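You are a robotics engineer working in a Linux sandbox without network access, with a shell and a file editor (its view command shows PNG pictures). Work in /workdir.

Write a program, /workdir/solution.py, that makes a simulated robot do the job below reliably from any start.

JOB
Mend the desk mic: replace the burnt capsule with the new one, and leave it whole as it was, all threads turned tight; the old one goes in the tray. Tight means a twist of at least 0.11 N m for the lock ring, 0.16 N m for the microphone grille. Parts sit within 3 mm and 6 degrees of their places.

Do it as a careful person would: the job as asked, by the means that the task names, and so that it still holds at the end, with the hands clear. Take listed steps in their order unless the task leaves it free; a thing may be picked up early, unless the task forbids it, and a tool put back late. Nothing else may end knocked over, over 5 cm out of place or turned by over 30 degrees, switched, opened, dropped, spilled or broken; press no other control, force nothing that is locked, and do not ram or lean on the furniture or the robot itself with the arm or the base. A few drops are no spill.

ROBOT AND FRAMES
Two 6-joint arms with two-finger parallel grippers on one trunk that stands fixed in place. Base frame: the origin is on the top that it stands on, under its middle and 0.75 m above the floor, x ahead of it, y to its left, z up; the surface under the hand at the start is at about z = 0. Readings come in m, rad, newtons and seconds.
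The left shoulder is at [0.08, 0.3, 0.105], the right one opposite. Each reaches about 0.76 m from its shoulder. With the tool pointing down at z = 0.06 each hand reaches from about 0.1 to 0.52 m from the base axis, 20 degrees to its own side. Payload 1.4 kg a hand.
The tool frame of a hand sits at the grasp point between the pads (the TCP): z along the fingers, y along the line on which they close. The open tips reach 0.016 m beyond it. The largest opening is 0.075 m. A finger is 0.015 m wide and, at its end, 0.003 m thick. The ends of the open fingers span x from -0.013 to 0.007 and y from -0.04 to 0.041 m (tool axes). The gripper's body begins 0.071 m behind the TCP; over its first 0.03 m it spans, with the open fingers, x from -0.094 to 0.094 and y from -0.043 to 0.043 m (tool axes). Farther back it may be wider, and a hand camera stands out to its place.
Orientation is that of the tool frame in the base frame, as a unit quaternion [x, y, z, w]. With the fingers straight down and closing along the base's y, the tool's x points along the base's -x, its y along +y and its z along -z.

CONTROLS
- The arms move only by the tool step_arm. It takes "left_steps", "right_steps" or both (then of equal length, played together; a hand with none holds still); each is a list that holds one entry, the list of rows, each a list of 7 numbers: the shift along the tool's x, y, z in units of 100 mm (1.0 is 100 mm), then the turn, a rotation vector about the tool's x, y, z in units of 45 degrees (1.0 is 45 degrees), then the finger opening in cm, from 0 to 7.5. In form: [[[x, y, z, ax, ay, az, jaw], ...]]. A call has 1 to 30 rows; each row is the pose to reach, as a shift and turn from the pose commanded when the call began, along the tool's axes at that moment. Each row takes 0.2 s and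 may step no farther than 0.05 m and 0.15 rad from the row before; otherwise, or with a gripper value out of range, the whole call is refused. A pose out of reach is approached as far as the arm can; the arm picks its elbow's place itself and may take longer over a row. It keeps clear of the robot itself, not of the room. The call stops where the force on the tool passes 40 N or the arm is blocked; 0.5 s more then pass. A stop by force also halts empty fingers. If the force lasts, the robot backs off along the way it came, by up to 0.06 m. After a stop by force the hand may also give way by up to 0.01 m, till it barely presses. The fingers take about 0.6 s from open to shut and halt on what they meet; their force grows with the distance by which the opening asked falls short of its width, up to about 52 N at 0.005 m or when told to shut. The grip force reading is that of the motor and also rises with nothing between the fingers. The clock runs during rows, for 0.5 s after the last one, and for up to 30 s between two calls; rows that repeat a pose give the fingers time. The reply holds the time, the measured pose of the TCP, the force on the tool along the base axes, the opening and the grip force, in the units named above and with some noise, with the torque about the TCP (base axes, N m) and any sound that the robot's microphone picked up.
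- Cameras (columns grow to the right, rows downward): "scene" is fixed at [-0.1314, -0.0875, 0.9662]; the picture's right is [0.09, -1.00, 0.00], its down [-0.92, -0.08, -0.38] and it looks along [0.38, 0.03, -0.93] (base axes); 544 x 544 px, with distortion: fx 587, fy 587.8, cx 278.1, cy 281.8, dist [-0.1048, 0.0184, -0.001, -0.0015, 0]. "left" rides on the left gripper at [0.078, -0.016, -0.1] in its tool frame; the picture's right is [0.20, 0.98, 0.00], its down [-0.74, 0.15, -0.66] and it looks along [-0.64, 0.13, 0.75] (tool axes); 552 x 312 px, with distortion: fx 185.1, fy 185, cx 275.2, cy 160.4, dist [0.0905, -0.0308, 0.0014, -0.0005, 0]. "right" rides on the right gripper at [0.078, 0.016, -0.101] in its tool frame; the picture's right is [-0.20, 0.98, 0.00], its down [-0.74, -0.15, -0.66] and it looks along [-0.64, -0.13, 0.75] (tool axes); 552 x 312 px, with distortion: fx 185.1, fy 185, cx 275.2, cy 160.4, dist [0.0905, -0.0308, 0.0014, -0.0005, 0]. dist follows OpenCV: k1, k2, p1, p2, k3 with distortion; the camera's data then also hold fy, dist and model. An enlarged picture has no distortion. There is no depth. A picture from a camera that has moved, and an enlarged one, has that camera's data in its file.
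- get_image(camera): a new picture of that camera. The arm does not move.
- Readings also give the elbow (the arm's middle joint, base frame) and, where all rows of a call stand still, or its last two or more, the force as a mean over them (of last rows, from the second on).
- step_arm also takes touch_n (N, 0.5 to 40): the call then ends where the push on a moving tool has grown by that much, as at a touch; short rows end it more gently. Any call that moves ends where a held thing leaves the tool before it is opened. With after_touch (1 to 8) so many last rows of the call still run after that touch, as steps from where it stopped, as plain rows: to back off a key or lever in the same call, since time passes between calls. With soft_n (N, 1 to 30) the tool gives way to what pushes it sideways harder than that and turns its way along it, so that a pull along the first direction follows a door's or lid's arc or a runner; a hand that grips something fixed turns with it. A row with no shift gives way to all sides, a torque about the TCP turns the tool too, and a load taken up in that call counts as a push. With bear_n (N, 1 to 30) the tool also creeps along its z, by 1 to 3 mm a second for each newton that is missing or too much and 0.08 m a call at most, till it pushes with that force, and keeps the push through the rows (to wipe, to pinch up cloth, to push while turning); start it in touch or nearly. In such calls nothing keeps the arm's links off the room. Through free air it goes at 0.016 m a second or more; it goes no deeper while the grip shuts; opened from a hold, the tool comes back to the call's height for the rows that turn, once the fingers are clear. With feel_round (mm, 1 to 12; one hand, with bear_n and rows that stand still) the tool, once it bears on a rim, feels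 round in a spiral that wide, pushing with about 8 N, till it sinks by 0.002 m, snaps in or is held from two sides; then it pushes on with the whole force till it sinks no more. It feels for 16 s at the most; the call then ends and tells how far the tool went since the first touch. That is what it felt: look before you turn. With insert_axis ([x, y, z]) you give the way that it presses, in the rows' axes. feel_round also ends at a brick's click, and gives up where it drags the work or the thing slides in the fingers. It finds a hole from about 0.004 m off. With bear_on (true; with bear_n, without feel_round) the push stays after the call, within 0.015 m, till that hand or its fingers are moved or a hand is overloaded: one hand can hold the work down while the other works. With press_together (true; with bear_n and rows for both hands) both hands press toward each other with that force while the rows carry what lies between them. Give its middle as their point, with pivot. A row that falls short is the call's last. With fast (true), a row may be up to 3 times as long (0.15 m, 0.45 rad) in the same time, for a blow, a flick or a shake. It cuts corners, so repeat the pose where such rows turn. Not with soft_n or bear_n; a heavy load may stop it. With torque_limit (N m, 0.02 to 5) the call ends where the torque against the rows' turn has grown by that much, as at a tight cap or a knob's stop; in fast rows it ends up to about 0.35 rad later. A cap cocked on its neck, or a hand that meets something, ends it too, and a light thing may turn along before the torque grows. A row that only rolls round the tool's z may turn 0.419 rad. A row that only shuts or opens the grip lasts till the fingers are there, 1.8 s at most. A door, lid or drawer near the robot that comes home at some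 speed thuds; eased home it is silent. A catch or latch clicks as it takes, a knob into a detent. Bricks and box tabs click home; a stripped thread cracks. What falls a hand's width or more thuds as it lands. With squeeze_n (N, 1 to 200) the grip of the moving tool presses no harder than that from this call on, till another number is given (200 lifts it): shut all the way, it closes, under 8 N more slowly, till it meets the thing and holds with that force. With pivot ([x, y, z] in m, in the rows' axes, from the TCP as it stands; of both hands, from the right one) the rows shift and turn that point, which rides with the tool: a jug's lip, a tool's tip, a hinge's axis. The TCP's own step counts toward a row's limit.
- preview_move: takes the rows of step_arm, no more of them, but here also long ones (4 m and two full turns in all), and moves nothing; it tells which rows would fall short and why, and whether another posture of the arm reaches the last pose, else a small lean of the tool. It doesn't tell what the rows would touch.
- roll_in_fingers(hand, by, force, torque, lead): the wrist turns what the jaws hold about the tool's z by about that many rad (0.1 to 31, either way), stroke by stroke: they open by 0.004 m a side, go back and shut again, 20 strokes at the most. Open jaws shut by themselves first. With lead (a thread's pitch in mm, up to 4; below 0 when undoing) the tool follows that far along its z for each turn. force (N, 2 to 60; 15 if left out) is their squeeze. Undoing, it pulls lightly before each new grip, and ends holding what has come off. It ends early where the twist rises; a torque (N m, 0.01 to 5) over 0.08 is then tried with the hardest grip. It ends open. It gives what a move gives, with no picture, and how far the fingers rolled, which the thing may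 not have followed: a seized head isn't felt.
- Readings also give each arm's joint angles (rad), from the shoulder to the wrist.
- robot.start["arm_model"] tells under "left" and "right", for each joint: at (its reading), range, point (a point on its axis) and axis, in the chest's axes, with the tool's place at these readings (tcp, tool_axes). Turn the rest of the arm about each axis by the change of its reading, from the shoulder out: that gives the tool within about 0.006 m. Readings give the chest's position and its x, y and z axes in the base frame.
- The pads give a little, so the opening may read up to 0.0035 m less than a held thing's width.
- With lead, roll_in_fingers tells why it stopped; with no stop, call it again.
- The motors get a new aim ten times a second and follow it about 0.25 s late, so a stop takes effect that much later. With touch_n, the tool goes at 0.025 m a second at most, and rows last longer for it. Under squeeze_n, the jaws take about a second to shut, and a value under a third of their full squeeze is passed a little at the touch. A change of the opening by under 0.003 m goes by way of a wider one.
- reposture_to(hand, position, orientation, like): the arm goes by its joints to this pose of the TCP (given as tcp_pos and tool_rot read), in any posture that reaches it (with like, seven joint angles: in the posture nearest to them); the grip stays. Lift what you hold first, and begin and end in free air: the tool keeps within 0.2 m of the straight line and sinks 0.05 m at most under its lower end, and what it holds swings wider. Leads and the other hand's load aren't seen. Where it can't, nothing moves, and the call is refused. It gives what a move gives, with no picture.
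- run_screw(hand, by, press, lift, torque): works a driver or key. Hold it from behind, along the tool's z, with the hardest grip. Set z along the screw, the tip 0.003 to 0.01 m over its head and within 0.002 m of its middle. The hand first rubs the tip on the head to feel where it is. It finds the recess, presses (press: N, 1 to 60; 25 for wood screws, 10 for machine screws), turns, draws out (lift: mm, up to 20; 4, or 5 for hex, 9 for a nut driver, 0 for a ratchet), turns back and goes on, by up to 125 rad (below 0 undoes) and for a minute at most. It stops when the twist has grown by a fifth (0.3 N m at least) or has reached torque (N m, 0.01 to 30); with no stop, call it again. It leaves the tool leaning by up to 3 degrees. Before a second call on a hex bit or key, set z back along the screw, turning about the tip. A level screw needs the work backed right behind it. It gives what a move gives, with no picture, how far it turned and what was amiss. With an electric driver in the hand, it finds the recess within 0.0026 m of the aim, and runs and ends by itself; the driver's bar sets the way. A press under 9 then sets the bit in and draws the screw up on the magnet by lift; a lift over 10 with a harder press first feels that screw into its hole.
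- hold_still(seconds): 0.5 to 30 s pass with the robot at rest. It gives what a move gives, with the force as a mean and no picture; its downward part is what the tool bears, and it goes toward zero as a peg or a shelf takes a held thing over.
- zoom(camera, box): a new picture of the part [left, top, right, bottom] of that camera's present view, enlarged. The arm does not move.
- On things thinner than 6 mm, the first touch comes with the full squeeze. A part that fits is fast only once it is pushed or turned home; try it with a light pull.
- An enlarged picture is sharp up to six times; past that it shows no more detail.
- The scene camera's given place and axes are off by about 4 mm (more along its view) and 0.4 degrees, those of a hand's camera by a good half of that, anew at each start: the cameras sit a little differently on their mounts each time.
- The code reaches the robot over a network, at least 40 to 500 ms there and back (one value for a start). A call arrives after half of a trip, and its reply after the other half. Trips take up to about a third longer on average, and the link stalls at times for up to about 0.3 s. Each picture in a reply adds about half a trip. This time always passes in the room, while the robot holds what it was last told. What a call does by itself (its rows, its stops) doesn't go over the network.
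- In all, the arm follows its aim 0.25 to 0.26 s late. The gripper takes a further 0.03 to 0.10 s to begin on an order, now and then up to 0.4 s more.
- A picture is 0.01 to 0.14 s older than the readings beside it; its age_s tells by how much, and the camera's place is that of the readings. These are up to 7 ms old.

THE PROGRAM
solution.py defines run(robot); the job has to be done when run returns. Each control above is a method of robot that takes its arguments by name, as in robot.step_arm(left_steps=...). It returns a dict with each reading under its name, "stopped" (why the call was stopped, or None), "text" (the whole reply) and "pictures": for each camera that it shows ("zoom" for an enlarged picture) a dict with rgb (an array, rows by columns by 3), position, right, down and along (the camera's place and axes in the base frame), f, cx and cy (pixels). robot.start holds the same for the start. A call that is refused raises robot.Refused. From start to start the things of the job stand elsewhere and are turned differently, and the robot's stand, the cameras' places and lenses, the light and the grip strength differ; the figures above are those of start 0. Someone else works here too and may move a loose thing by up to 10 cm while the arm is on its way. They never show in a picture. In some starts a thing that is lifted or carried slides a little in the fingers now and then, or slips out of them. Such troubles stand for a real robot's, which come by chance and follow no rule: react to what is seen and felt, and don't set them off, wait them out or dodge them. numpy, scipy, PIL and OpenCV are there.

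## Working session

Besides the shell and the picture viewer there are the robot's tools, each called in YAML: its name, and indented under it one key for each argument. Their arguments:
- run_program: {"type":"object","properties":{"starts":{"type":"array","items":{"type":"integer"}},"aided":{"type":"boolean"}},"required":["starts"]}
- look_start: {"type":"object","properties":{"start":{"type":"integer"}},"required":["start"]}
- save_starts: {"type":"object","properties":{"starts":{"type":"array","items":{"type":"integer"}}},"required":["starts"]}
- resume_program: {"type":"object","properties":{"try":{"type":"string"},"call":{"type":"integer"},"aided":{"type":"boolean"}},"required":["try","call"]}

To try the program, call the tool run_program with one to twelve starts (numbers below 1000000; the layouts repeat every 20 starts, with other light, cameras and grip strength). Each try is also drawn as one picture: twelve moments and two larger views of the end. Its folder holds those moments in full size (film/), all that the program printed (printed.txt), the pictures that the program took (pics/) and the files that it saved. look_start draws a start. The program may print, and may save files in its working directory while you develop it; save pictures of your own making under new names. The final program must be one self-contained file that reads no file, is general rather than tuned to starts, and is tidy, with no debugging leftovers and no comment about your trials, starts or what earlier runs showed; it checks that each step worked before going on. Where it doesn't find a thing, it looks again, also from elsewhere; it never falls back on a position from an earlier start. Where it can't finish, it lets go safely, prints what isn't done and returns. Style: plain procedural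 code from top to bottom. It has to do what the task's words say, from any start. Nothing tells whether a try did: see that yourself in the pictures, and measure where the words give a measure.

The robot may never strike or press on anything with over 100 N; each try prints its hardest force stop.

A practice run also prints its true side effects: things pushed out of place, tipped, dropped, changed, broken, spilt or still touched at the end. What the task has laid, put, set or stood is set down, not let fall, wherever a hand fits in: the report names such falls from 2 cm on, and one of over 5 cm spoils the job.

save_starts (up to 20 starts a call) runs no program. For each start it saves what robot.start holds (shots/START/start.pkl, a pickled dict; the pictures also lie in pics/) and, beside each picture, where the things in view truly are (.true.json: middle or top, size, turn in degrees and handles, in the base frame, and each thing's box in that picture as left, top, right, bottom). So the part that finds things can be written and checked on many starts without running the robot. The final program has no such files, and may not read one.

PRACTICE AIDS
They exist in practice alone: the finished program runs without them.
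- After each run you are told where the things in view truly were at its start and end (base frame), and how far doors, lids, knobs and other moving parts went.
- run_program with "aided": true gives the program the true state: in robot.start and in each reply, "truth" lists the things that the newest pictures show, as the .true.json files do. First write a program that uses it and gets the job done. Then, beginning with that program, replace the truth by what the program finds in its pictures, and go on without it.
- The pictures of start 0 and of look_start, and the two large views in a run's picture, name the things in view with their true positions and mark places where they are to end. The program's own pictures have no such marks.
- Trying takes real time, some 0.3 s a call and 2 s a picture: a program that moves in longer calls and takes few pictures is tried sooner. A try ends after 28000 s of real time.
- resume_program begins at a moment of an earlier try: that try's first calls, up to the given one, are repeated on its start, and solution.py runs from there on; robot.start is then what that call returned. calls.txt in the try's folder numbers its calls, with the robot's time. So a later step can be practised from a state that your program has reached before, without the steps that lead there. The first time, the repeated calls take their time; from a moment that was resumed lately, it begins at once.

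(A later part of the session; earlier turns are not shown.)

```bash
cd /workdir && wc -l src/* && cat src/a_head.py src/b_arm.py
```

```text
   70 src/a_head.py
  194 src/b_arm.py
  273 src/c_see.py
  107 src/d_find.py
  200 src/e_reach.py
  372 src/f_job.py
 1216 total
"""Mends the desk mic with the right arm.

The mic is taken apart from the top, its parts are stood on the board, the burnt capsule
goes in the tray, and everything goes back round the new capsule. All parts are round, so
each is located by fitting the edges of its profile to a picture from the hand's camera.
"""
import cv2
import numpy as np
from scipy.optimize import least_squares, lsq_linear

UP = np.array([0.0, 0.0, 1.0])
S = {}  # what is known of the robot and of the things on the board


class Trouble(Exception):
    """A step did not work."""


# ---------------------------------------------------------------- the parts

def profile(*points):
    """Rows of (radius in mm, height in mm, 1 where the corner shows as a line)."""
    return np.array(points, float) * [1e-3, 1e-3, 1]


def shoulder(radius, height, rounding):
    return [(radius - rounding * (1 - np.cos(t)), height - rounding * (1 - np.sin(t)), 0)
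            for t in np.linspace(0, np.pi / 2, 4)]


def dome(radius, height, rounding):
    return profile((0, 0, 0), (radius, 0, 0), *shoulder(radius, height, rounding), (0, height, 0))


CAPSULE = profile((0, 0, 0), (10, 0, 0), (11, 1, 0), (11, 12, 0), (13.6, 12, 0), (13.6, 12.8, 1),
                  (11.05, 12.8, 0), (11.05, 33, 0), (10, 34, 1), (9, 34, 1), (0, 34, 0))
SHAPE = {
    "mic": profile((0, 0, 0), (46, 0, 0), *shoulder(46, 11.3, 2.5), (7.5, 11.3, 0), (7.5, 23, 0),
                   (14, 23, 0), (22.75, 30, 0), (22.75, 73.8, 1), (19.8, 73.8, 1), (19.8, 80.4, 0),
                   (18.55, 82, 1), (14.6, 82, 1), (14.6, 88.5, 0), (13.7, 90, 1), (12, 90, 1),
                   (0, 90, 0)),
    "burnt capsule": CAPSULE,
    "capsule": CAPSULE,
    "lock ring": profile((0, 0, 0), (18, 0, 0), (18, 11.2, 0), (17.5, 12, 1), (11.4, 12, 1),
                         (0, 12, 0)),
    "liner": dome(17.1, 26, 3.5),
    "grille": dome(22.4, 62.1, 6),
    "windscreen": dome(28.85, 53.1, 5.3),
}
# A part's tones less those of the board, and how speckled it is.
COLOUR = {"mic": (-0.6, -0.57, -0.4, 0), "burnt capsule": (-0.55, -0.75, -0.7, 0),
          "capsule": (0, -0.2, -0.9, 0), "lock ring": (-1.1, -0.45, 0.4, 0),
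          "liner": (-0.2, -0.12, 0.03, 0), "grille": (-0.25, -0.2, -0.1, 0.8),
          "windscreen": (0.48, -0.38, -1.28, 0)}
# Height of a part's foot over the mic's foot when it is home.
SEAT = {"mic": 0.0, "burnt capsule": 0.078, "capsule": 0.078, "lock ring": 0.083,
        "liner": 0.095, "grille": 0.074, "windscreen": 0.090}
# Height of the TCP over a part's foot, width at the pads and squeeze when it is held.
GRASP = {"burnt capsule": (0.036, 0.022, 20), "capsule": (0.036, 0.022, 20),
         "lock ring": (0.0185, 0.036, 38), "liner": (0.021, 0.0345, 14),
         "grille": (0.030, 0.045, 38), "windscreen": (0.024, 0.058, 14)}
# How near to the mic's axis a part is brought before it is lowered.
PLAY = {"capsule": 0.0008, "lock ring": 0.0006, "liner": 0.001, "grille": 0.0012,
        "windscreen": 0.0015}
RING_LIP = 0.022  # height over its seat just before the ring's lip meets the capsule
TIGHT = {"lock ring": 0.11, "grille": 0.16}  # N m
THREAD, PITCH = 0.003, 0.001  # of both threads
TURNS = 360 * THREAD / PITCH  # degrees
SWING = 110  # degrees that the wrist rolls to either side
TRAY_FLOOR = 0.004

# ---------------------------------------------------------------- the arm

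JOINTS = [0, 1, 3, 4, 5, 6]
STICK = np.array([3, 8.7, 8.4, 7.6, 7, 6]) * 1e-3  # how far friction lets a joint trail, rad
STIFF = np.array([80, 80, 80, 10, 10, 10.0])  # N m / rad
TIP = 0.016


def unit(v):
    return v / np.linalg.norm(v)


def turn(vector):
    return cv2.Rodrigues(np.asarray(vector, float))[0]


def angle(R):
    return cv2.Rodrigues(R)[0].ravel()


def down(yaw, axis=UP):
    """The tool pointing down along axis, with its camera looking towards yaw (degrees)."""
    return turn(np.cross(UP, axis)) @ turn(UP * np.radians(yaw)) @ np.diag([-1.0, 1, -1])


def call(control, **arguments):
    try:
        reply = getattr(S["robot"], control)(**arguments)
    except S["robot"].Refused as refusal:
        raise Trouble("%s was refused: %s" % (control, refusal))
    if "right_width" in reply:
        S["reading"] = reply
    return reply


def joints(hand="right"):
    return np.array(S["reading"][hand + "_joint angles"])[JOINTS]


def forward(q, hand="right"):
    """TCP, tool axes and Jacobian at these joint angles."""
    model = S["model"][hand]
    R, shift = np.eye(3), S["chest"]
    axes, points = [], []
    for i, value in zip(JOINTS, q):
        axis, point = unit(np.array(model["axis"][i])), np.array(model["point"][i])
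        axes.append(R @ axis)
        points.append(R @ point + shift)
        R = R @ turn(axis * (value - model["at"][i]))
        shift = points[-1] - R @ point
    p = R @ model["tcp"] + shift
    left, _, right = np.linalg.svd(np.array(model["tool_axes"]).T)
    return p, R @ left @ right, np.r_[np.cross(axes, p - points).T, np.transpose(axes)]


def pose():
    """Where the hand is, with the measured errors of its wrist joints taken out."""
    return forward(joints() + S["zero"])[:2]


def heading():
    R = pose()[1]
    return np.degrees(np.arctan2(-R[1, 0], -R[0, 0]))


def azimuth(p):
    x, y = np.subtract(p[:2], S["model"]["right"]["point"][0][:2])
    return np.degrees(np.arctan2(y, x))


def solve(p, R, q, pivot, hand="right"):
    """Joint angles for a pose. Where a joint runs out, the hand leans outwards about a point
    pivot beyond the TCP."""
    low, high = np.array(S["model"][hand]["range"])[JOINTS].T + [[0.02], [-0.02]]
    low[2] = 0.5
    high[3] -= max(0, S["zero"][3]) + 0.06 * max(0, 1.3 - q[2])
    for _ in range(40):
        p0, R0, J = forward(q + S["zero"], hand)
        lever = R0[:, 2] * pivot
        weight = 0.2 * (np.eye(3) - 0.99 * np.outer(J[3:, 3], J[3:, 3]))
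        A = np.r_[J[:3] + np.cross(J[3:].T, lever).T, weight @ J[3:]]
        error = np.r_[p + R[:, 2] * pivot - p0 - lever, weight @ angle(R @ R0.T)]
        step = lsq_linear(A, error, (low - q, high - q), "bvls").x
        q = q + step * 0.25 / max(0.25, abs(step).max())
        if abs(step).max() < 1e-4:
            break
    return q


def play(aims, hand="right", **options):
    """Takes the commanded joints through aims, of which the first is the present command."""
    path = [aims[0]]
    for q in aims[1:]:
        start = path[-1]
        (p0, R0, _), (p1, R1, _) = forward(start, hand), forward(q, hand)
        count = max(np.linalg.norm(p1 - p0) / 0.04,
                    np.linalg.norm(angle(R0.T @ R1)) / (0.42 if options.get("fast") else 0.145))
        path += list(np.linspace(start, q, int(count) + 2)[1:])
    for first in range(0, len(path) - 1, 30):
        (p0, R0, _), *poses = [forward(q, hand) for q in path[first:first + 31]]
        rows = [[*(R0.T @ (p - p0) * 10), *(angle(R0.T @ R) / (np.pi / 4)), S["jaw"][hand]]
                for p, R, _ in poses]
        stopped = call("step_arm", **{hand + "_steps": [rows]}, **options)["stopped"]
        if stopped:
            return stopped
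    return None


def overhang():
    """How far the fingertips, or the foot of the part that they hold, lie beyond the TCP."""
    return S["held"]["foot"][2] if S["held"] else TIP


def off_by(p, R):
    here, axes = pose()
    return np.linalg.norm(p - here + (R - axes)[:, 2] * overhang())


def follow(poses, press=0.0, lead=0.9, **options):
    """Moves through poses, leading each joint by its friction and pushing down with press (N).
    Returns why it was stopped, or None."""
    start = last = joints()
    lag, moved = np.clip(S["lag"], -1.3 * STICK, 1.3 * STICK), np.zeros(6, bool)
    aims = [start + S["lag"]]
    for p, R in poses:
        q = solve(p, R, last, overhang())
        moving = abs(q - last) > 0.0012
        lag = np.where(moving, np.sign(q - last) * STICK * lead, lag)
        last, moved = np.where(moving, q, last), moved | moving
        aims.append(last + lag - forward(q)[2][2] * press / STIFF)
    if len(poses) == 1:
        aims[1:] = [aims[0] + (aims[1] - aims[0]) * part for part in (0.5, 0.85, 1, 1)]
    elif not options and not press:
        aims.append(aims[-1])
    stopped = play(aims, **options)
    left_over = aims[-1] - joints()
    if stopped:
        S["lag"] = np.zeros(6)
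    elif press:
        S["lag"] = left_over
    else:
        slid = np.where(moved, np.sign(lag) * STICK * 0.85, lag)
        S["lag"] = np.where(abs(joints() - start) > 0.0015, slid,
                            np.clip(left_over, -1.3 * STICK, 1.3 * STICK))
    if S["held"] and not holds(S["held"]["name"]):
        raise Trouble("the %s slipped out of the fingers" % S["held"]["name"])
    return stopped


def move(p, R=None, step=0.02, **options):
    """Moves the hand on a straight line."""
    p0, R0 = pose()
    R = R0 if R is None else R
    swing = angle(R @ R0.T)
    if np.linalg.norm(swing) > 1:
        yaw = np.degrees(np.arctan2(-R[1, 0], -R[0, 0]))
        change = (yaw - azimuth(p) + 180) % 360 - (heading() - azimuth(p0) + 180) % 360
        spin = UP * np.radians(change + azimuth(p) - azimuth(p0))
    else:
        spin = np.zeros(3)
    swing = angle(R @ (turn(spin) @ R0).T)
    count = 1 + int(max(np.linalg.norm(p - p0) / step,
                        np.linalg.norm(spin + swing) / (0.26 if options.get("fast") else 0.13)))
    parts = np.arange(1, count + 1) / count
    return follow([(p0 + (p - p0) * t, turn(swing * t) @ turn(spin * t) @ R0) for t in parts],
                  **options)


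def settle(p, R, within=0.0008):
    """Moves the hand to a pose and trims off what friction leaves over."""
    for attempt in range(3):
        stopped = move(p, R, step=0.012, lead=0.75 if attempt else 0.9)
        if stopped or off_by(p, R) < within:
            break
    if stopped or off_by(p, R) > 0.004 + 3 * within:
        raise Trouble("the hand can't get to its place")


def ease():
    """Takes the load off the joints."""
    if (abs(S["lag"]) > 1.4 * STICK).any():
        play([joints() + S["lag"], joints()])
        S["lag"] = np.zeros(6)


def jaws(width, **options):
    S["jaw"]["right"] = float(np.clip(width * 100, 0, 7.5))
    call("step_arm", right_steps=[[[0, 0, 0, 0, 0, 0, S["jaw"]["right"]]]], **options)


def holds(name):
    return -0.004 < S["reading"]["right_width"] - GRASP[name][1] < 0.003
```

```bash
cd /workdir && cat src/c_see.py src/d_find.py
```

```text
# ---------------------------------------------------------------- seeing

# Outlines of the two open fingers as the hand's camera sees them, in tool axes.
FINGERS = np.array([[(9.7, -55.4, -47.8), (7.7, -43.8, -13.4), (5.6, -40.5, 16.4),
                     (5.6, -37.3, 15.2), (-6.6, -37.7, 15.6), (-30, -35.9, -23.1)],
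                    [(9.7, 58.9, -53), (7.7, 44.4, -14), (5.6, 40.2, 16.6),
                     (5.6, 37.5, 14.9), (-6.6, 37.2, 12.6), (-30, 37.3, -24.1)]]) / 1000
AXES = ("right", "down", "along")


def project(picture, P):
    offset = P - picture["position"]
    depth = np.maximum(offset @ picture["along"], 1e-3)
    x, y = offset @ picture["right"] / depth, offset @ picture["down"] / depth
    if "dist" in picture:
        k1, k2, p1, p2, k3 = picture["dist"]
        r2 = np.minimum(x * x + y * y, 3.2)
        gain = 1 + r2 * (k1 + r2 * (k2 + r2 * k3))
        x, y = (x * gain + 2 * p1 * x * y + p2 * (r2 + 2 * x * x),
                y * gain + 2 * p2 * x * y + p1 * (r2 + 2 * y * y))
    return np.stack([picture["f"] * x + picture["cx"],
                     picture.get("fy", picture["f"]) * y + picture["cy"]], -1)


def in_frame(picture, u):
    return ((u > 3) & (u < np.array(picture["rgb"].shape[1::-1]) - 4)).all(-1)


def from_hand(picture):
    """The picture with its camera placed by the hand's pose and the measured mount."""
    p, R = pose()
    return dict(picture, position=p + R @ S["mount"]["position"], tool=(p, R),
                gap=S["reading"]["right_width"] / 2, **{k: R @ S["mount"][k] for k in AXES})


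def wide_view():
    return from_hand(call("get_image", camera="right")["pictures"]["right"])


def close_view(P, margin):
    """An enlarged picture from the hand that shows the points P with a margin (m) round them."""
    camera = from_hand(S["lens"])
    u = project(camera, P)
    reach = margin * camera["f"] / np.mean((P - camera["position"]) @ camera["along"])
    size = np.array(camera["rgb"].shape[1::-1], float)
    half = size / 2 * np.clip(((np.ptp(u, axis=0) + 2 * reach) / size).max(), 0.2, 0.99)
    middle = np.clip((u.max(0) + u.min(0)) / 2, half, size - half)
    box = [float(v) for v in np.r_[middle - half, middle + half]]
    return from_hand(call("zoom", camera="right", box=box)["pictures"]["zoom"])


def body(name, foot, axis=UP):
    return {"name": name, "foot": np.array(foot, float), "axis": np.array(axis, float)}


def radius(name):
    return SHAPE[name][:, 0].max()


def height(name):
    return SHAPE[name][-1, 1]


def circle(part, r, h, count=12):
    x = unit(np.cross(part["axis"], [0.3, 0.9, 0.1]))
    t = np.arange(count)[:, None] * 2 * np.pi / count
    y = np.cross(part["axis"], x)
    return part["foot"] + part["axis"] * h + r * (np.cos(t) * x + np.sin(t) * y)


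def hull(parts):
    return np.vstack([circle(part, r, h) for part in parts for r, h, _ in SHAPE[part["name"]]])


def outline(part, eye, step):
    """Points and tangents of the silhouette and the marked corners of a round part."""
    shape, axis = SHAPE[part["name"]], part["axis"]
    corners = shape[:, :2]
    eye_h = (eye - part["foot"]) @ axis
    towards = eye - part["foot"] - eye_h * axis
    eye_r = np.linalg.norm(towards)
    sides = np.diff(corners, axis=0)
    lengths = np.linalg.norm(sides, axis=1)
    sides /= lengths[:, None]
    rows = []
    for i, (dr, dh) in enumerate(sides):
        r, h = corners[i]
        if dh > 1e-6 and abs(cos := (dh * r - dr * (h - eye_h)) / (dh * eye_r)) < 1:
            count = max(1, int(lengths[i] / step))
            t = (np.arange(count)[:, None] + 0.5) / count * lengths[i]
            for sin in np.sqrt(1 - cos * cos) * np.array([1, -1]):
                tangent = np.array([dr * cos, dr * sin, dh])
                rows.append(np.c_[[r * cos, r * sin, h] + t * tangent, 0 * t + tangent])
        if i:
            count = int(2 * np.pi * r / step) + 1
            t = (np.arange(count) + 0.5) * 2 * np.pi / count
            cos, sin = np.cos(t), np.sin(t)
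            below, above = [side[1] * (r - eye_r * cos) < side[0] * (h - eye_h)
                            for side in sides[i - 1:i + 1]]
            convex = sides[i - 1, 0] * dh - sides[i - 1, 1] * dr > 1e-9
            shown = ((below != above) & convex) | (below & above & (shape[i, 2] > 0))
            rows.append(np.c_[r * cos, r * sin, h + 0 * t, -sin, cos, 0 * t][shown])
    rows = np.vstack(rows)
    frame = np.array([towards / eye_r, np.cross(axis, towards / eye_r), axis])
    return part["foot"] + rows[:, :3] @ frame, rows[:, 3:] @ frame


def hidden(picture, P, parts):
    """Which points lie behind one of the parts or behind the gripper."""
    rays = picture["position"] - P
    distance = np.linalg.norm(rays, axis=1)
    rays /= distance[:, None]
    steps = np.r_[0.0005:0.01:0.001, 0.01:0.15:0.002]
    Q = P[:, None] + np.minimum(steps, distance[:, None])[..., None] * rays[:, None]
    covered = np.zeros(len(P), bool)
    for part in parts:
        shape, q = SHAPE[part["name"]], Q - part["foot"]
        h = q @ part["axis"]
        r = np.sqrt(np.maximum((q * q).sum(-1) - h * h, 0))
        skin = np.interp(h, shape[:, 1] + np.arange(len(shape)) * 1e-8, shape[:, 0])
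        covered |= ((r < skin - 0.0003) & (h > 0.0002) & (h < shape[-1, 1] - 0.0002)).any(1)
    if "tool" in picture:
        p, R = picture["tool"]
        steps = np.minimum(np.arange(0.06, 0.16, 0.0015), distance[:, None])
        x, y, z = np.moveaxis((picture["position"] - steps[..., None] * rays[:, None] - p) @ R, 2, 0)
        back, out = TIP + 0.001 - z, abs(y) - picture["gap"]
        covered |= ((back > 0) & (out > 0.0006) & (x < 0.007 + 0.07 * back)
                    & (out < np.interp(back, [0, 0.031, 0.07], [0.004, 0.008, 0.023]))
                    & (x > np.interp(back, [0, 0.04, 0.088], [-0.008, -0.031, -0.094]))).any(1)
        covered |= rays @ R[:, 0] > -2.05 * (rays @ R[:, 2])
    return covered


def edge_points(picture, parts, others, step=0.0012):
    P, T = map(np.vstack, zip(*[outline(part, picture["position"], step) for part in parts]))
    seen = ~hidden(picture, P, parts + others)
    return P[seen], T[seen]


def normals(picture, P, T):
    u = project(picture, P)
    along = project(picture, P + T * 1e-4) - u
    return u, along[:, ::-1] * [1, -1] / (np.linalg.norm(along, axis=1)[:, None] + 1e-12)


def tones(picture, blur):
    """Log colours, with hue weighted over brightness so that shadows count for less."""
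    logs = np.log(cv2.GaussianBlur(picture["rgb"].astype(np.float32), (0, 0), blur) + 25)
    grey = logs.mean(2, keepdims=True)
    return 0.6 * grey + 1.5 * (logs - grey)


def sample(image, u):
    u = u.astype(np.float32)
    return cv2.remap(image, u[..., 0], u[..., 1], cv2.INTER_LINEAR, borderMode=cv2.BORDER_REPLICATE)


def nearest_edges(image, u, n, reach):
    """For each point, the distance along its normal to the likeliest edge, and that edge's weight."""
    s = np.arange(-reach - 1, reach + 1.01, 0.5)
    strip = u[:, None] + s[:, None] * n[:, None]
    values = sum(sample(image, strip + k * n[:, None, ::-1] * [1, -1]) for k in (-1.5, 0, 1.5)) / 3
    s, slope = s[2:-2], np.linalg.norm(values[:, 4:] - values[:, :-4], axis=2)
    before, at, after = slope[:, :-2], slope[:, 1:-1], slope[:, 2:]
    peaks = np.where((at >= before) & (at > after), at, 0)
    best = np.arange(len(u)), (peaks * np.exp(-0.5 * (s[1:-1] / reach) ** 2)).argmax(1)
    bend = np.minimum(before[best] - 2 * at[best] + after[best], -1e-6)
    distance = s[1:-1][best[1]] + 0.5 * np.clip(0.5 * (before[best] - after[best]) / bend, -1, 1)
    return distance, np.clip(peaks[best] / 0.25, 0, 1) ** 2


def pull_to_edges(picture, image, P, T, reach, prior, so_far, centre):
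    """One robust step of the shift and turn (about centre) that lays the points on edges.
    Also gives the share of the points that then lie on one."""
    u, n = normals(picture, P, T)
    distance, strength = nearest_edges(image, u, n, reach)
    J = np.stack([((project(picture, P + (e[:3] + np.cross(e[3:], P - centre)) * 1e-5) - u) * n)
                  .sum(1) / 1e-5 for e in np.eye(6)], 1)
    x = np.zeros(6)
    for scale in np.geomspace(reach, max(0.6, reach / 5), 6):
        weight = strength / (1 + ((distance - J @ x) / scale) ** 2) ** 2 / 8
        x = np.linalg.solve(J.T @ (J * weight[:, None]) + prior,
                            J.T @ (weight * distance) - prior @ so_far)
    return x, np.mean((abs(distance - J @ x) < 1.3) & (strength > 0.08))


def shifted(parts, shift, rotation=(0, 0, 0), centre=0):
    R = turn(rotation)
    return [body(part["name"], centre + R @ (part["foot"] - centre) + shift, R @ part["axis"])
            for part in parts]


def fit(picture, parts, others, spread, frame=np.eye(3)):
    """Moves the parts as one onto the picture's edges. spread is how far they may be off, as a
    shift and a turn along the axes of frame. Gives the parts and the share of edges found."""
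    image, both = tones(picture, 0.8), np.kron(np.eye(2), frame)
    prior, so_far = both @ np.diag(np.power(spread, -2.0)) @ both.T, np.zeros(6)
    for reach in (10, 7, 5, 3, 2, 2):
        P, T = edge_points(picture, parts, others)
        seen = in_frame(picture, project(picture, P))
        if seen.sum() < 25:
            return parts, 0.0
        centre = parts[0]["foot"]
        x, share = pull_to_edges(picture, image, P[seen], T[seen], reach, prior, so_far, centre)
        parts, so_far = shifted(parts, x[:3], x[3:], centre), so_far + x
    return parts, share


def slopes(image, blur):
    return [cv2.Sobel(image, -1, *order) * blur / 8 for order in ((1, 0), (0, 1))]


def edge_scores(picture, gradient, P, T, shifts):
    """How well the edge points match the picture at each of the shifts, from 0 to 1."""
    n = normals(picture, P, T)[1]
    u = project(picture, shifts[:, None] + P)
    across = sample(gradient[0], u) * n[:, :1] + sample(gradient[1], u) * n[:, 1:]
    along = sample(gradient[1], u) * n[:, :1] - sample(gradient[0], u) * n[:, 1:]
    match = np.linalg.norm(across, axis=2) - np.linalg.norm(along, axis=2)
    return (np.clip(match / 0.06, -0.5, 1) * in_frame(picture, u)).mean(1)


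def grid(first, second, reach, step):
    t = np.arange(-reach, reach + 1e-9, step)
    return (t[:, None, None] * first + t[:, None] * second).reshape(-1, 3)


def slide(picture, guesses, others, shifts, step):
    """Of several guesses at a group of parts, the one that matches best at its best shift."""
    depth = np.linalg.norm(guesses[0][0]["foot"] - picture["position"])
    blur = max(1.0, 0.6 * step * picture["f"] / depth)
    gradient = slopes(tones(picture, blur), blur)
    best = -1, guesses[0]
    for parts in guesses:
        P, T = edge_points(picture, parts, others, 0.003)
        if len(P) > 10:
            scores = edge_scores(picture, gradient, P, T, shifts)
            if scores.max() > best[0]:
                best = scores.max(), shifted(parts, shifts[scores.argmax()])
    return best[1]


def meshed(picture, part):
    """Whether the dark specks of the grille's mesh fill the part's outline."""
    size = int(0.004 * picture["f"] / np.linalg.norm(part["foot"] - picture["position"])) | 1
    box = np.ones((size, size))
    specks = cv2.dilate(cv2.morphologyEx(tones(picture, 0.8).mean(2), cv2.MORPH_BLACKHAT, box), box)
    P = np.array([circle(part, r, h) for r in (0.008, 0.018) for h in (0.02, 0.035, 0.05, 0.06)])
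    return np.mean(sample(specks, project(picture, P)) > 0.09) > 0.9


def measure_mount():
    """Finds where the hand's camera really sits, from the open fingers in its picture."""
    P, T = [], []
    for a, b in zip(FINGERS[:, :-1].reshape(-1, 3), FINGERS[:, 1:].reshape(-1, 3)):
        count = max(2, int(np.linalg.norm(b - a) / 0.0012))
        P += [a + (b - a) * (i + 0.5) / count for i in range(count)]
        T += [unit(b - a)] * count
    P, T = np.array(P), np.array(T)
    p, R = pose()
    picture = dict(close_view(p + P @ R.T, 0.008), **S["mount"])
    shifts = np.vstack([grid(picture["right"], picture["down"], 0.007, 0.0007) + picture["along"] * t
                        for t in np.arange(-0.009, 0.01, 0.003)])
    shift = shifts[edge_scores(picture, slopes(tones(picture, 1.5), 1.5), P, T, shifts).argmax()]
    image, prior = tones(picture, 0.8), np.diag([1e4] * 3 + [1e14] * 3)
    for reach in (6, 4, 3, 2, 2):
        x, share = pull_to_edges(picture, image, P + shift, T, reach, prior, np.zeros(6), 0)
        shift = shift + x[:3]
    if share > 0.7:
        S["mount"]["position"] = S["mount"]["position"] - shift
    return share > 0.7


# ---------------------------------------------------------------- finding

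CELL = 0.004
X, Y = np.eye(3)[:2]


def plane(lift=0.0):
    """A grid over the part of the desk that the right hand can reach."""
    x, y = np.mgrid[0.13:0.37:CELL, -0.58:0.34:CELL]
    return np.dstack([x, y, 0 * x + S["floor"] + lift])


def specks(picture):
    """How speckled the picture is at each pixel, from 0 to 1."""
    grey, box = tones(picture, 0.5).mean(2), np.ones((3, 3))
    fine = cv2.morphologyEx(grey, cv2.MORPH_CLOSE, box) - cv2.morphologyEx(grey, cv2.MORPH_OPEN, box)
    return cv2.GaussianBlur(np.clip(30 * cv2.medianBlur(fine, 5) - 0.4, 0, 1), (0, 0), 1.3)


def against_board(picture):
    """The picture's tones and specks less those of the board, the brighter half of the desk."""
    image, u = np.dstack([tones(picture, 1.3), specks(picture)]), project(picture, plane())
    values = sample(image, u)[in_frame(picture, u)]
    if len(values) < 100:
        return image * 0
    light = values[:, :3].sum(1)
    return image - np.median(values[light >= np.median(light)], 0)


def likeness(picture, image, gradient, parts, others, shifts):
    """How well the parts match the picture at each shift, from 0 to 1: by their outline, by their
    colours and by the board that shows round them."""
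    def tone_at(Q):
        return sample(image, project(picture, shifts[:, None] + Q))

    P, T = edge_points(picture, parts, others, 0.004)
    whole = sum(len(outline(part, picture["position"], 0.004)[0]) for part in parts)
    colours = []
    for part in parts:
        shape = SHAPE[part["name"]]
        Q = np.vstack([circle(part, 0.8 * np.interp(h, shape[:, 1], shape[:, 0]), h, 8)
                       for h in height(part["name"]) * np.array([0.1, 0.5, 0.85])])
        Q = Q[~hidden(picture, Q, others + [other for other in parts if other is not part])]
        if len(Q):
            tone = tone_at(Q)
            miss, size = ((tone - COLOUR[part["name"]]) ** 2).sum(2), (tone ** 2).sum(2)
            colours.append(size / (size + miss) * np.exp(-miss / 0.6))
    around = circle(parts[0], radius(parts[0]["name"]) + 0.007, 0, 24)
    around = around[~hidden(picture, around, parts + others)]
    if len(P) < 15 or not colours or len(around) < 4:
        return np.zeros(len(shifts))
    board = np.clip(1.6 * np.mean((tone_at(around) ** 2).sum(2) < 0.3, axis=1), 0, 1)
    edges = np.maximum(edge_scores(picture, gradient, P, T, shifts), 0)
    return edges * np.hstack(colours).mean(1) * board * min(1, 2.5 * len(P) / whole) ** 2


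def spot(picture, parts, others):
    """Where on the desk the parts show best in a wide picture, and how well."""
    image = against_board(picture)
    gradient = slopes(image, 1.3)
    places = [shifted(parts, centre - parts[0]["foot"])
              for centre in plane()[7::15, 7::15].reshape(-1, 3)
              if in_frame(picture, project(picture, centre + grid(X, Y, 7 * CELL, 7 * CELL))).any()]
    best = [(0.0, parts)]
    for shifts in (grid(X, Y, 7 * CELL, CELL), grid(X, Y, CELL, 0.001)):
        found = []
        for here in places:
            scores = likeness(picture, image, gradient, here, others, shifts)
            scores[here[0]["foot"][0] + shifts[:, 0] > S["far"]] = 0
            for other in others:
                apart = np.linalg.norm((here[0]["foot"] + shifts - other["foot"])[:, :2], axis=1)
                scores[apart < radius(other["name"])] = 0
            found.append((scores.max(), shifted(here, shifts[scores.argmax()])))
        best = sorted(found, key=lambda pair: -pair[0])[:6] or best
        places = [here for _, here in best]
    return best[0]


def spot_tray(picture):
    """The middle of the red tray in a wide picture, or None if too little of it shows."""
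    P = plane(0.012)
    u = project(picture, P)
    red, green, blue, _ = np.moveaxis(sample(against_board(picture), u), 2, 0)
    mask = (red - green > 0.7) & (blue - green > -0.35) & (red > -0.1) & in_frame(picture, u)
    count, labels = cv2.connectedComponents(mask.astype(np.uint8))
    for label in range(1, count):
        points = P[labels == label][:, :2].astype(np.float32)
        middle, size, _ = cv2.minAreaRect(points)
        if (0.065 < min(size) < 0.105 and 0.085 < max(size) < 0.13
                and len(points) * CELL ** 2 > 0.45 * size[0] * size[1]):
            return np.array([*middle, S["floor"] + TRAY_FLOOR])
    return None


def bare_board(picture):
    """The cells of the plane that show the empty board round the mic."""
    P = plane()
    u = project(picture, P)
    image = against_board(picture)
    steep = np.linalg.norm(np.dstack(slopes(image, 1.3)), axis=2)
    tone = sample(image, u)[..., :3]
    smooth = ((sample(cv2.dilate(steep, np.ones((2, 2))), u) < 0.035) & in_frame(picture, u)
              & (np.ptp(tone, axis=2) < 0.3) & (tone.mean(2) > -0.4))
    labels = cv2.connectedComponents(smooth.astype(np.uint8), connectivity=4)[1]
    beside = smooth & (abs(P - S["mic"]["foot"]) < [0.025, 0.09, 1]).all(2)
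    return np.isin(labels, [k for k in set(labels[beside]) if (labels[beside] == k).sum() > 15])
```

```bash
cd /workdir && cat src/e_reach.py
```

```text
# ---------------------------------------------------------------- getting to things

def on_mic(name, lift=0.0):
    """A part on the mic's axis, lift above its seat."""
    mic = S["mic"]
    return body(name, mic["foot"] + mic["axis"] * (SEAT[name] + lift), mic["axis"])


def stack(*leave_out):
    return [on_mic(name) for name in S["stack"] if name not in leave_out]


def loose(*leave_out):
    return [part for name, part in S["loose"].items() if name not in leave_out]


def in_hand():
    p, R = pose()
    held = S["held"]
    return [body(held["name"], p + R @ held["foot"], R @ held["axis"])] if held else []


def top(parts):
    return hull(parts)[:, 2].max()


def aim(part, yaw):
    """The hand's pose that brings the held part to where part is, or else that grasps it."""
    held = S["held"] or body(part["name"], UP * GRASP[part["name"]][0], -UP)
    R = down(yaw, part["axis"]) @ turn(np.cross(held["axis"], -UP))
    return part["foot"] - R @ held["foot"], R


def opening(name):
    return min(0.075, GRASP[name][1] + 0.024)


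def clearance(p, R, width, obstacles):
    """How near the hand comes to the obstacles, its own arm's base and what is behind the board."""
    points = [(x, side * (width / 2 + out), TIP - back)
              for back, out, reach in ((0, 0.004, 0.008), (0.02, 0.007, 0.02), (0.04, 0.012, 0.031),
                                       (0.055, 0.018, 0.05), (0.07, 0.023, 0.07))
              for x in np.linspace(-reach, 0.01, 4) for side in (1, -1)]
    points += [(x, y, -0.071) for x in np.linspace(-0.096, 0.105, 12)
               for y in np.linspace(-0.046, 0.046, 5)]
    Q = p + np.array(points) @ R.T
    posts = np.array([(*S["model"]["right"]["point"][0][:2], 0.06, 0.17)]
                     + [(*part["foot"][:2], r, part["foot"][2] + h)
                        for part in obstacles for r, h, _ in SHAPE[part["name"]]])
    aside = np.linalg.norm(Q[:, None, :2] - posts[:, :2], axis=2) - posts[:, 2]
    behind = S["far"] + 0.008 + 0.45 * (Q[:, 2] - S["floor"]) - Q[:, 0]
    return min(np.maximum(aside, Q[:, 2:] - posts[:, 3]).min(), 0.8 * behind.min())


def best_yaw(part):
    """The hand's yaw that leaves most room at a part on the desk, and that room."""
    obstacles, middle = stack() + loose(part["name"]), azimuth(part["foot"])
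    room, yaw = max((min(0.022, clearance(*aim(part, yaw), opening(part["name"]), obstacles))
                     - 4e-5 * abs(yaw - middle), yaw) for yaw in middle + np.arange(-105, 106, 15))
    return yaw, room


def safe_height():
    return top(stack()) + max(TIP, overhang()) + (0.02 if S["held"] else 0.014)


def travel(p, R):
    """Goes over the top of everything to above p."""
    here, high = pose()[0], max(safe_height(), p[2])
    if here[2] < high - 0.004:
        move(np.r_[here[:2], high], step=0.012)
    target = np.r_[p[:2], high]
    stopped = move(target, R, step=0.025)
    if stopped or off_by(target, R) > 0.015:
        raise Trouble("the hand can't get to its place")


def lower(p, R, expected=0.0):
    """Moves gently to a pose; tells whether something stopped the hand. The joints' friction can
    feel like a touch, so one that comes farther than expected from p has to repeat itself."""
    stalls, lowest = 0, pose()[0][2]
    for touches in range(14):
        if not move(p, R, step=0.004, touch_n=min(9, 5 + 0.5 * touches + stalls)):
            return False
        stalls = stalls + 1 if pose()[0][2] > lowest - 0.0012 else 0
        lowest = min(lowest, pose()[0][2])
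        if stalls == 2 or off_by(p, R) < expected:
            break
    return True


def locate(parts, others, reach=0.006, tilts=(0,), picture=None):
    """Looks at parts that stand about where they are thought to. Gives None if they don't.
    The grille mirrors the board, so little of its outline shows there and its mesh is sought."""
    picture = picture or close_view(hull(parts), reach + 0.004)
    guesses = [shifted(parts, 0, (a, b, 0), parts[-1]["foot"]) for a in tilts for b in tilts]
    parts = slide(picture, guesses, others, grid(X, Y, reach, 0.001), 0.001)
    shiny = parts[0]["name"] == "grille" and parts[0]["foot"][2] < S["floor"] + 0.04
    tilt, rise = 0.012 + max(tilts), 0.001 if shiny else 0.6 * reach
    parts, share = fit(picture, parts, others, (reach, reach, rise, tilt, tilt, 1e-4))
    return parts if share > 0.5 or shiny and share > 0.15 and meshed(picture, parts[0]) else None


def see_mic(*leave_out, **options):
    """Updates the mic's place from a close look; tells whether it was seen."""
    S["mic"] = shifted([S["mic"]], 0, np.cross(S["mic"]["axis"], UP), S["mic"]["foot"] + 0.08 * UP)[0]
    if "grille" not in S["stack"]:
        leave_out += ("liner",)
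    held = in_hand()
    others = held + [part for part in stack(*[part["name"] for part in held])
                     if part["name"] in leave_out]
    found = locate(stack(*leave_out), others, **options)
    if found:
        S["mic"] = found[0]
    return bool(found)


def wide_views():
    """Pictures of the desk from ever more places."""
    travel(*pose())
    yield wide_view()
    yield call("get_image", camera="scene")["pictures"]["scene"]
    for y, yaw in ((-0.15, -10), (-0.38, -10), (0.0, 20), (-0.15, -60), (-0.15, 100)):
        travel(np.array([0.26, y, 0.19]), down(yaw))
        yield wide_view()


def search(parts, others):
    """Likely places of parts that stand on the desk, each offered once."""
    tried = []
    for picture in wide_views():
        score, found = spot(picture, parts, others + tried)
        if score > 0.25:
            yield found
            tried.append(body("capsule", found[0]["foot"] - UP * height("capsule")))


def over_mic(yaw, room=0.0):
    travel(S["mic"]["foot"] + UP * (safe_height() + room - S["mic"]["foot"][2]), down(yaw))


def find_mic(side=0, room=0.0, tilts=(0,)):
    """Brings the hand over the mic, turned by side from the arm's heading, and locates the mic."""
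    places = search(stack(), loose())
    while True:
        over_mic(azimuth(S["mic"]["foot"]) + side, room)
        if see_mic(reach=0.03 if len(tilts) > 1 else 0.016, tilts=tilts):
            return
        S["mic"] = next(places, [None])[0] or give_up("the mic is not to be seen")


def find_part(name):
    """Brings the hand over a part on the desk and locates it. Gives the yaw to grasp it with."""
    places = search([body(name, (0, 0, 0))], stack() + loose(name))
    while True:
        if name in S["loose"]:
            part = body(name, S["loose"][name]["foot"])
            yaw = best_yaw(part)[0]
            travel(*aim(part, yaw))
            found = locate([part], stack() + loose(name), reach=0.02)
            if found:
                S["loose"][name] = found[0]
                return yaw
        S["loose"][name] = next(places, [None])[0] or give_up("the %s is not to be seen" % name)


def give_up(reason):
    raise Trouble(reason)


def find_tray():
    for picture in wide_views():
        tray = spot_tray(picture)
        if tray is not None:
            return tray
    raise Trouble("the tray is not to be seen")


def free_spot(name):
    """A place on the board where a part can stand and be grasped again, and the yaw for it."""
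    over_mic(-10)
    bare = bare_board(wide_view())
    P = plane()[bare]
    room = cv2.distanceTransform(bare.astype(np.uint8), cv2.DIST_L2, 5)[bare] * CELL - radius(name)
    away = np.linalg.norm((P - S["mic"]["foot"])[:, :2], axis=1)
    room = np.minimum(room + 0.004, away - 0.08)
    for part in loose(name):
        apart = np.linalg.norm((P - part["foot"])[:, :2], axis=1)
        room = np.minimum(room, apart - radius(name) - radius(part["name"]) - 0.02)
    reach = np.linalg.norm((P - S["model"]["right"]["point"][0])[:, :2], axis=1)
    scores, options = np.minimum(room, 0.022) - 0.05 * away - 0.08 * np.maximum(reach - 0.34, 0), []
    while len(options) < 10 and (room[scores > -1] > 0.006).any():
        i = np.where(room > 0.006, scores, -1).argmax()
        yaw, gap = best_yaw(body(name, P[i]))
        options.append((scores[i] + gap, gap, yaw, tuple(P[i])))
        scores[np.linalg.norm(P - P[i], axis=1) < 0.025] = -1
    if not options or max(options)[1] < 0.004:
        raise Trouble("there is no room on the board for the " + name)
    return body(name, max(options)[3]), max(options)[2]
```

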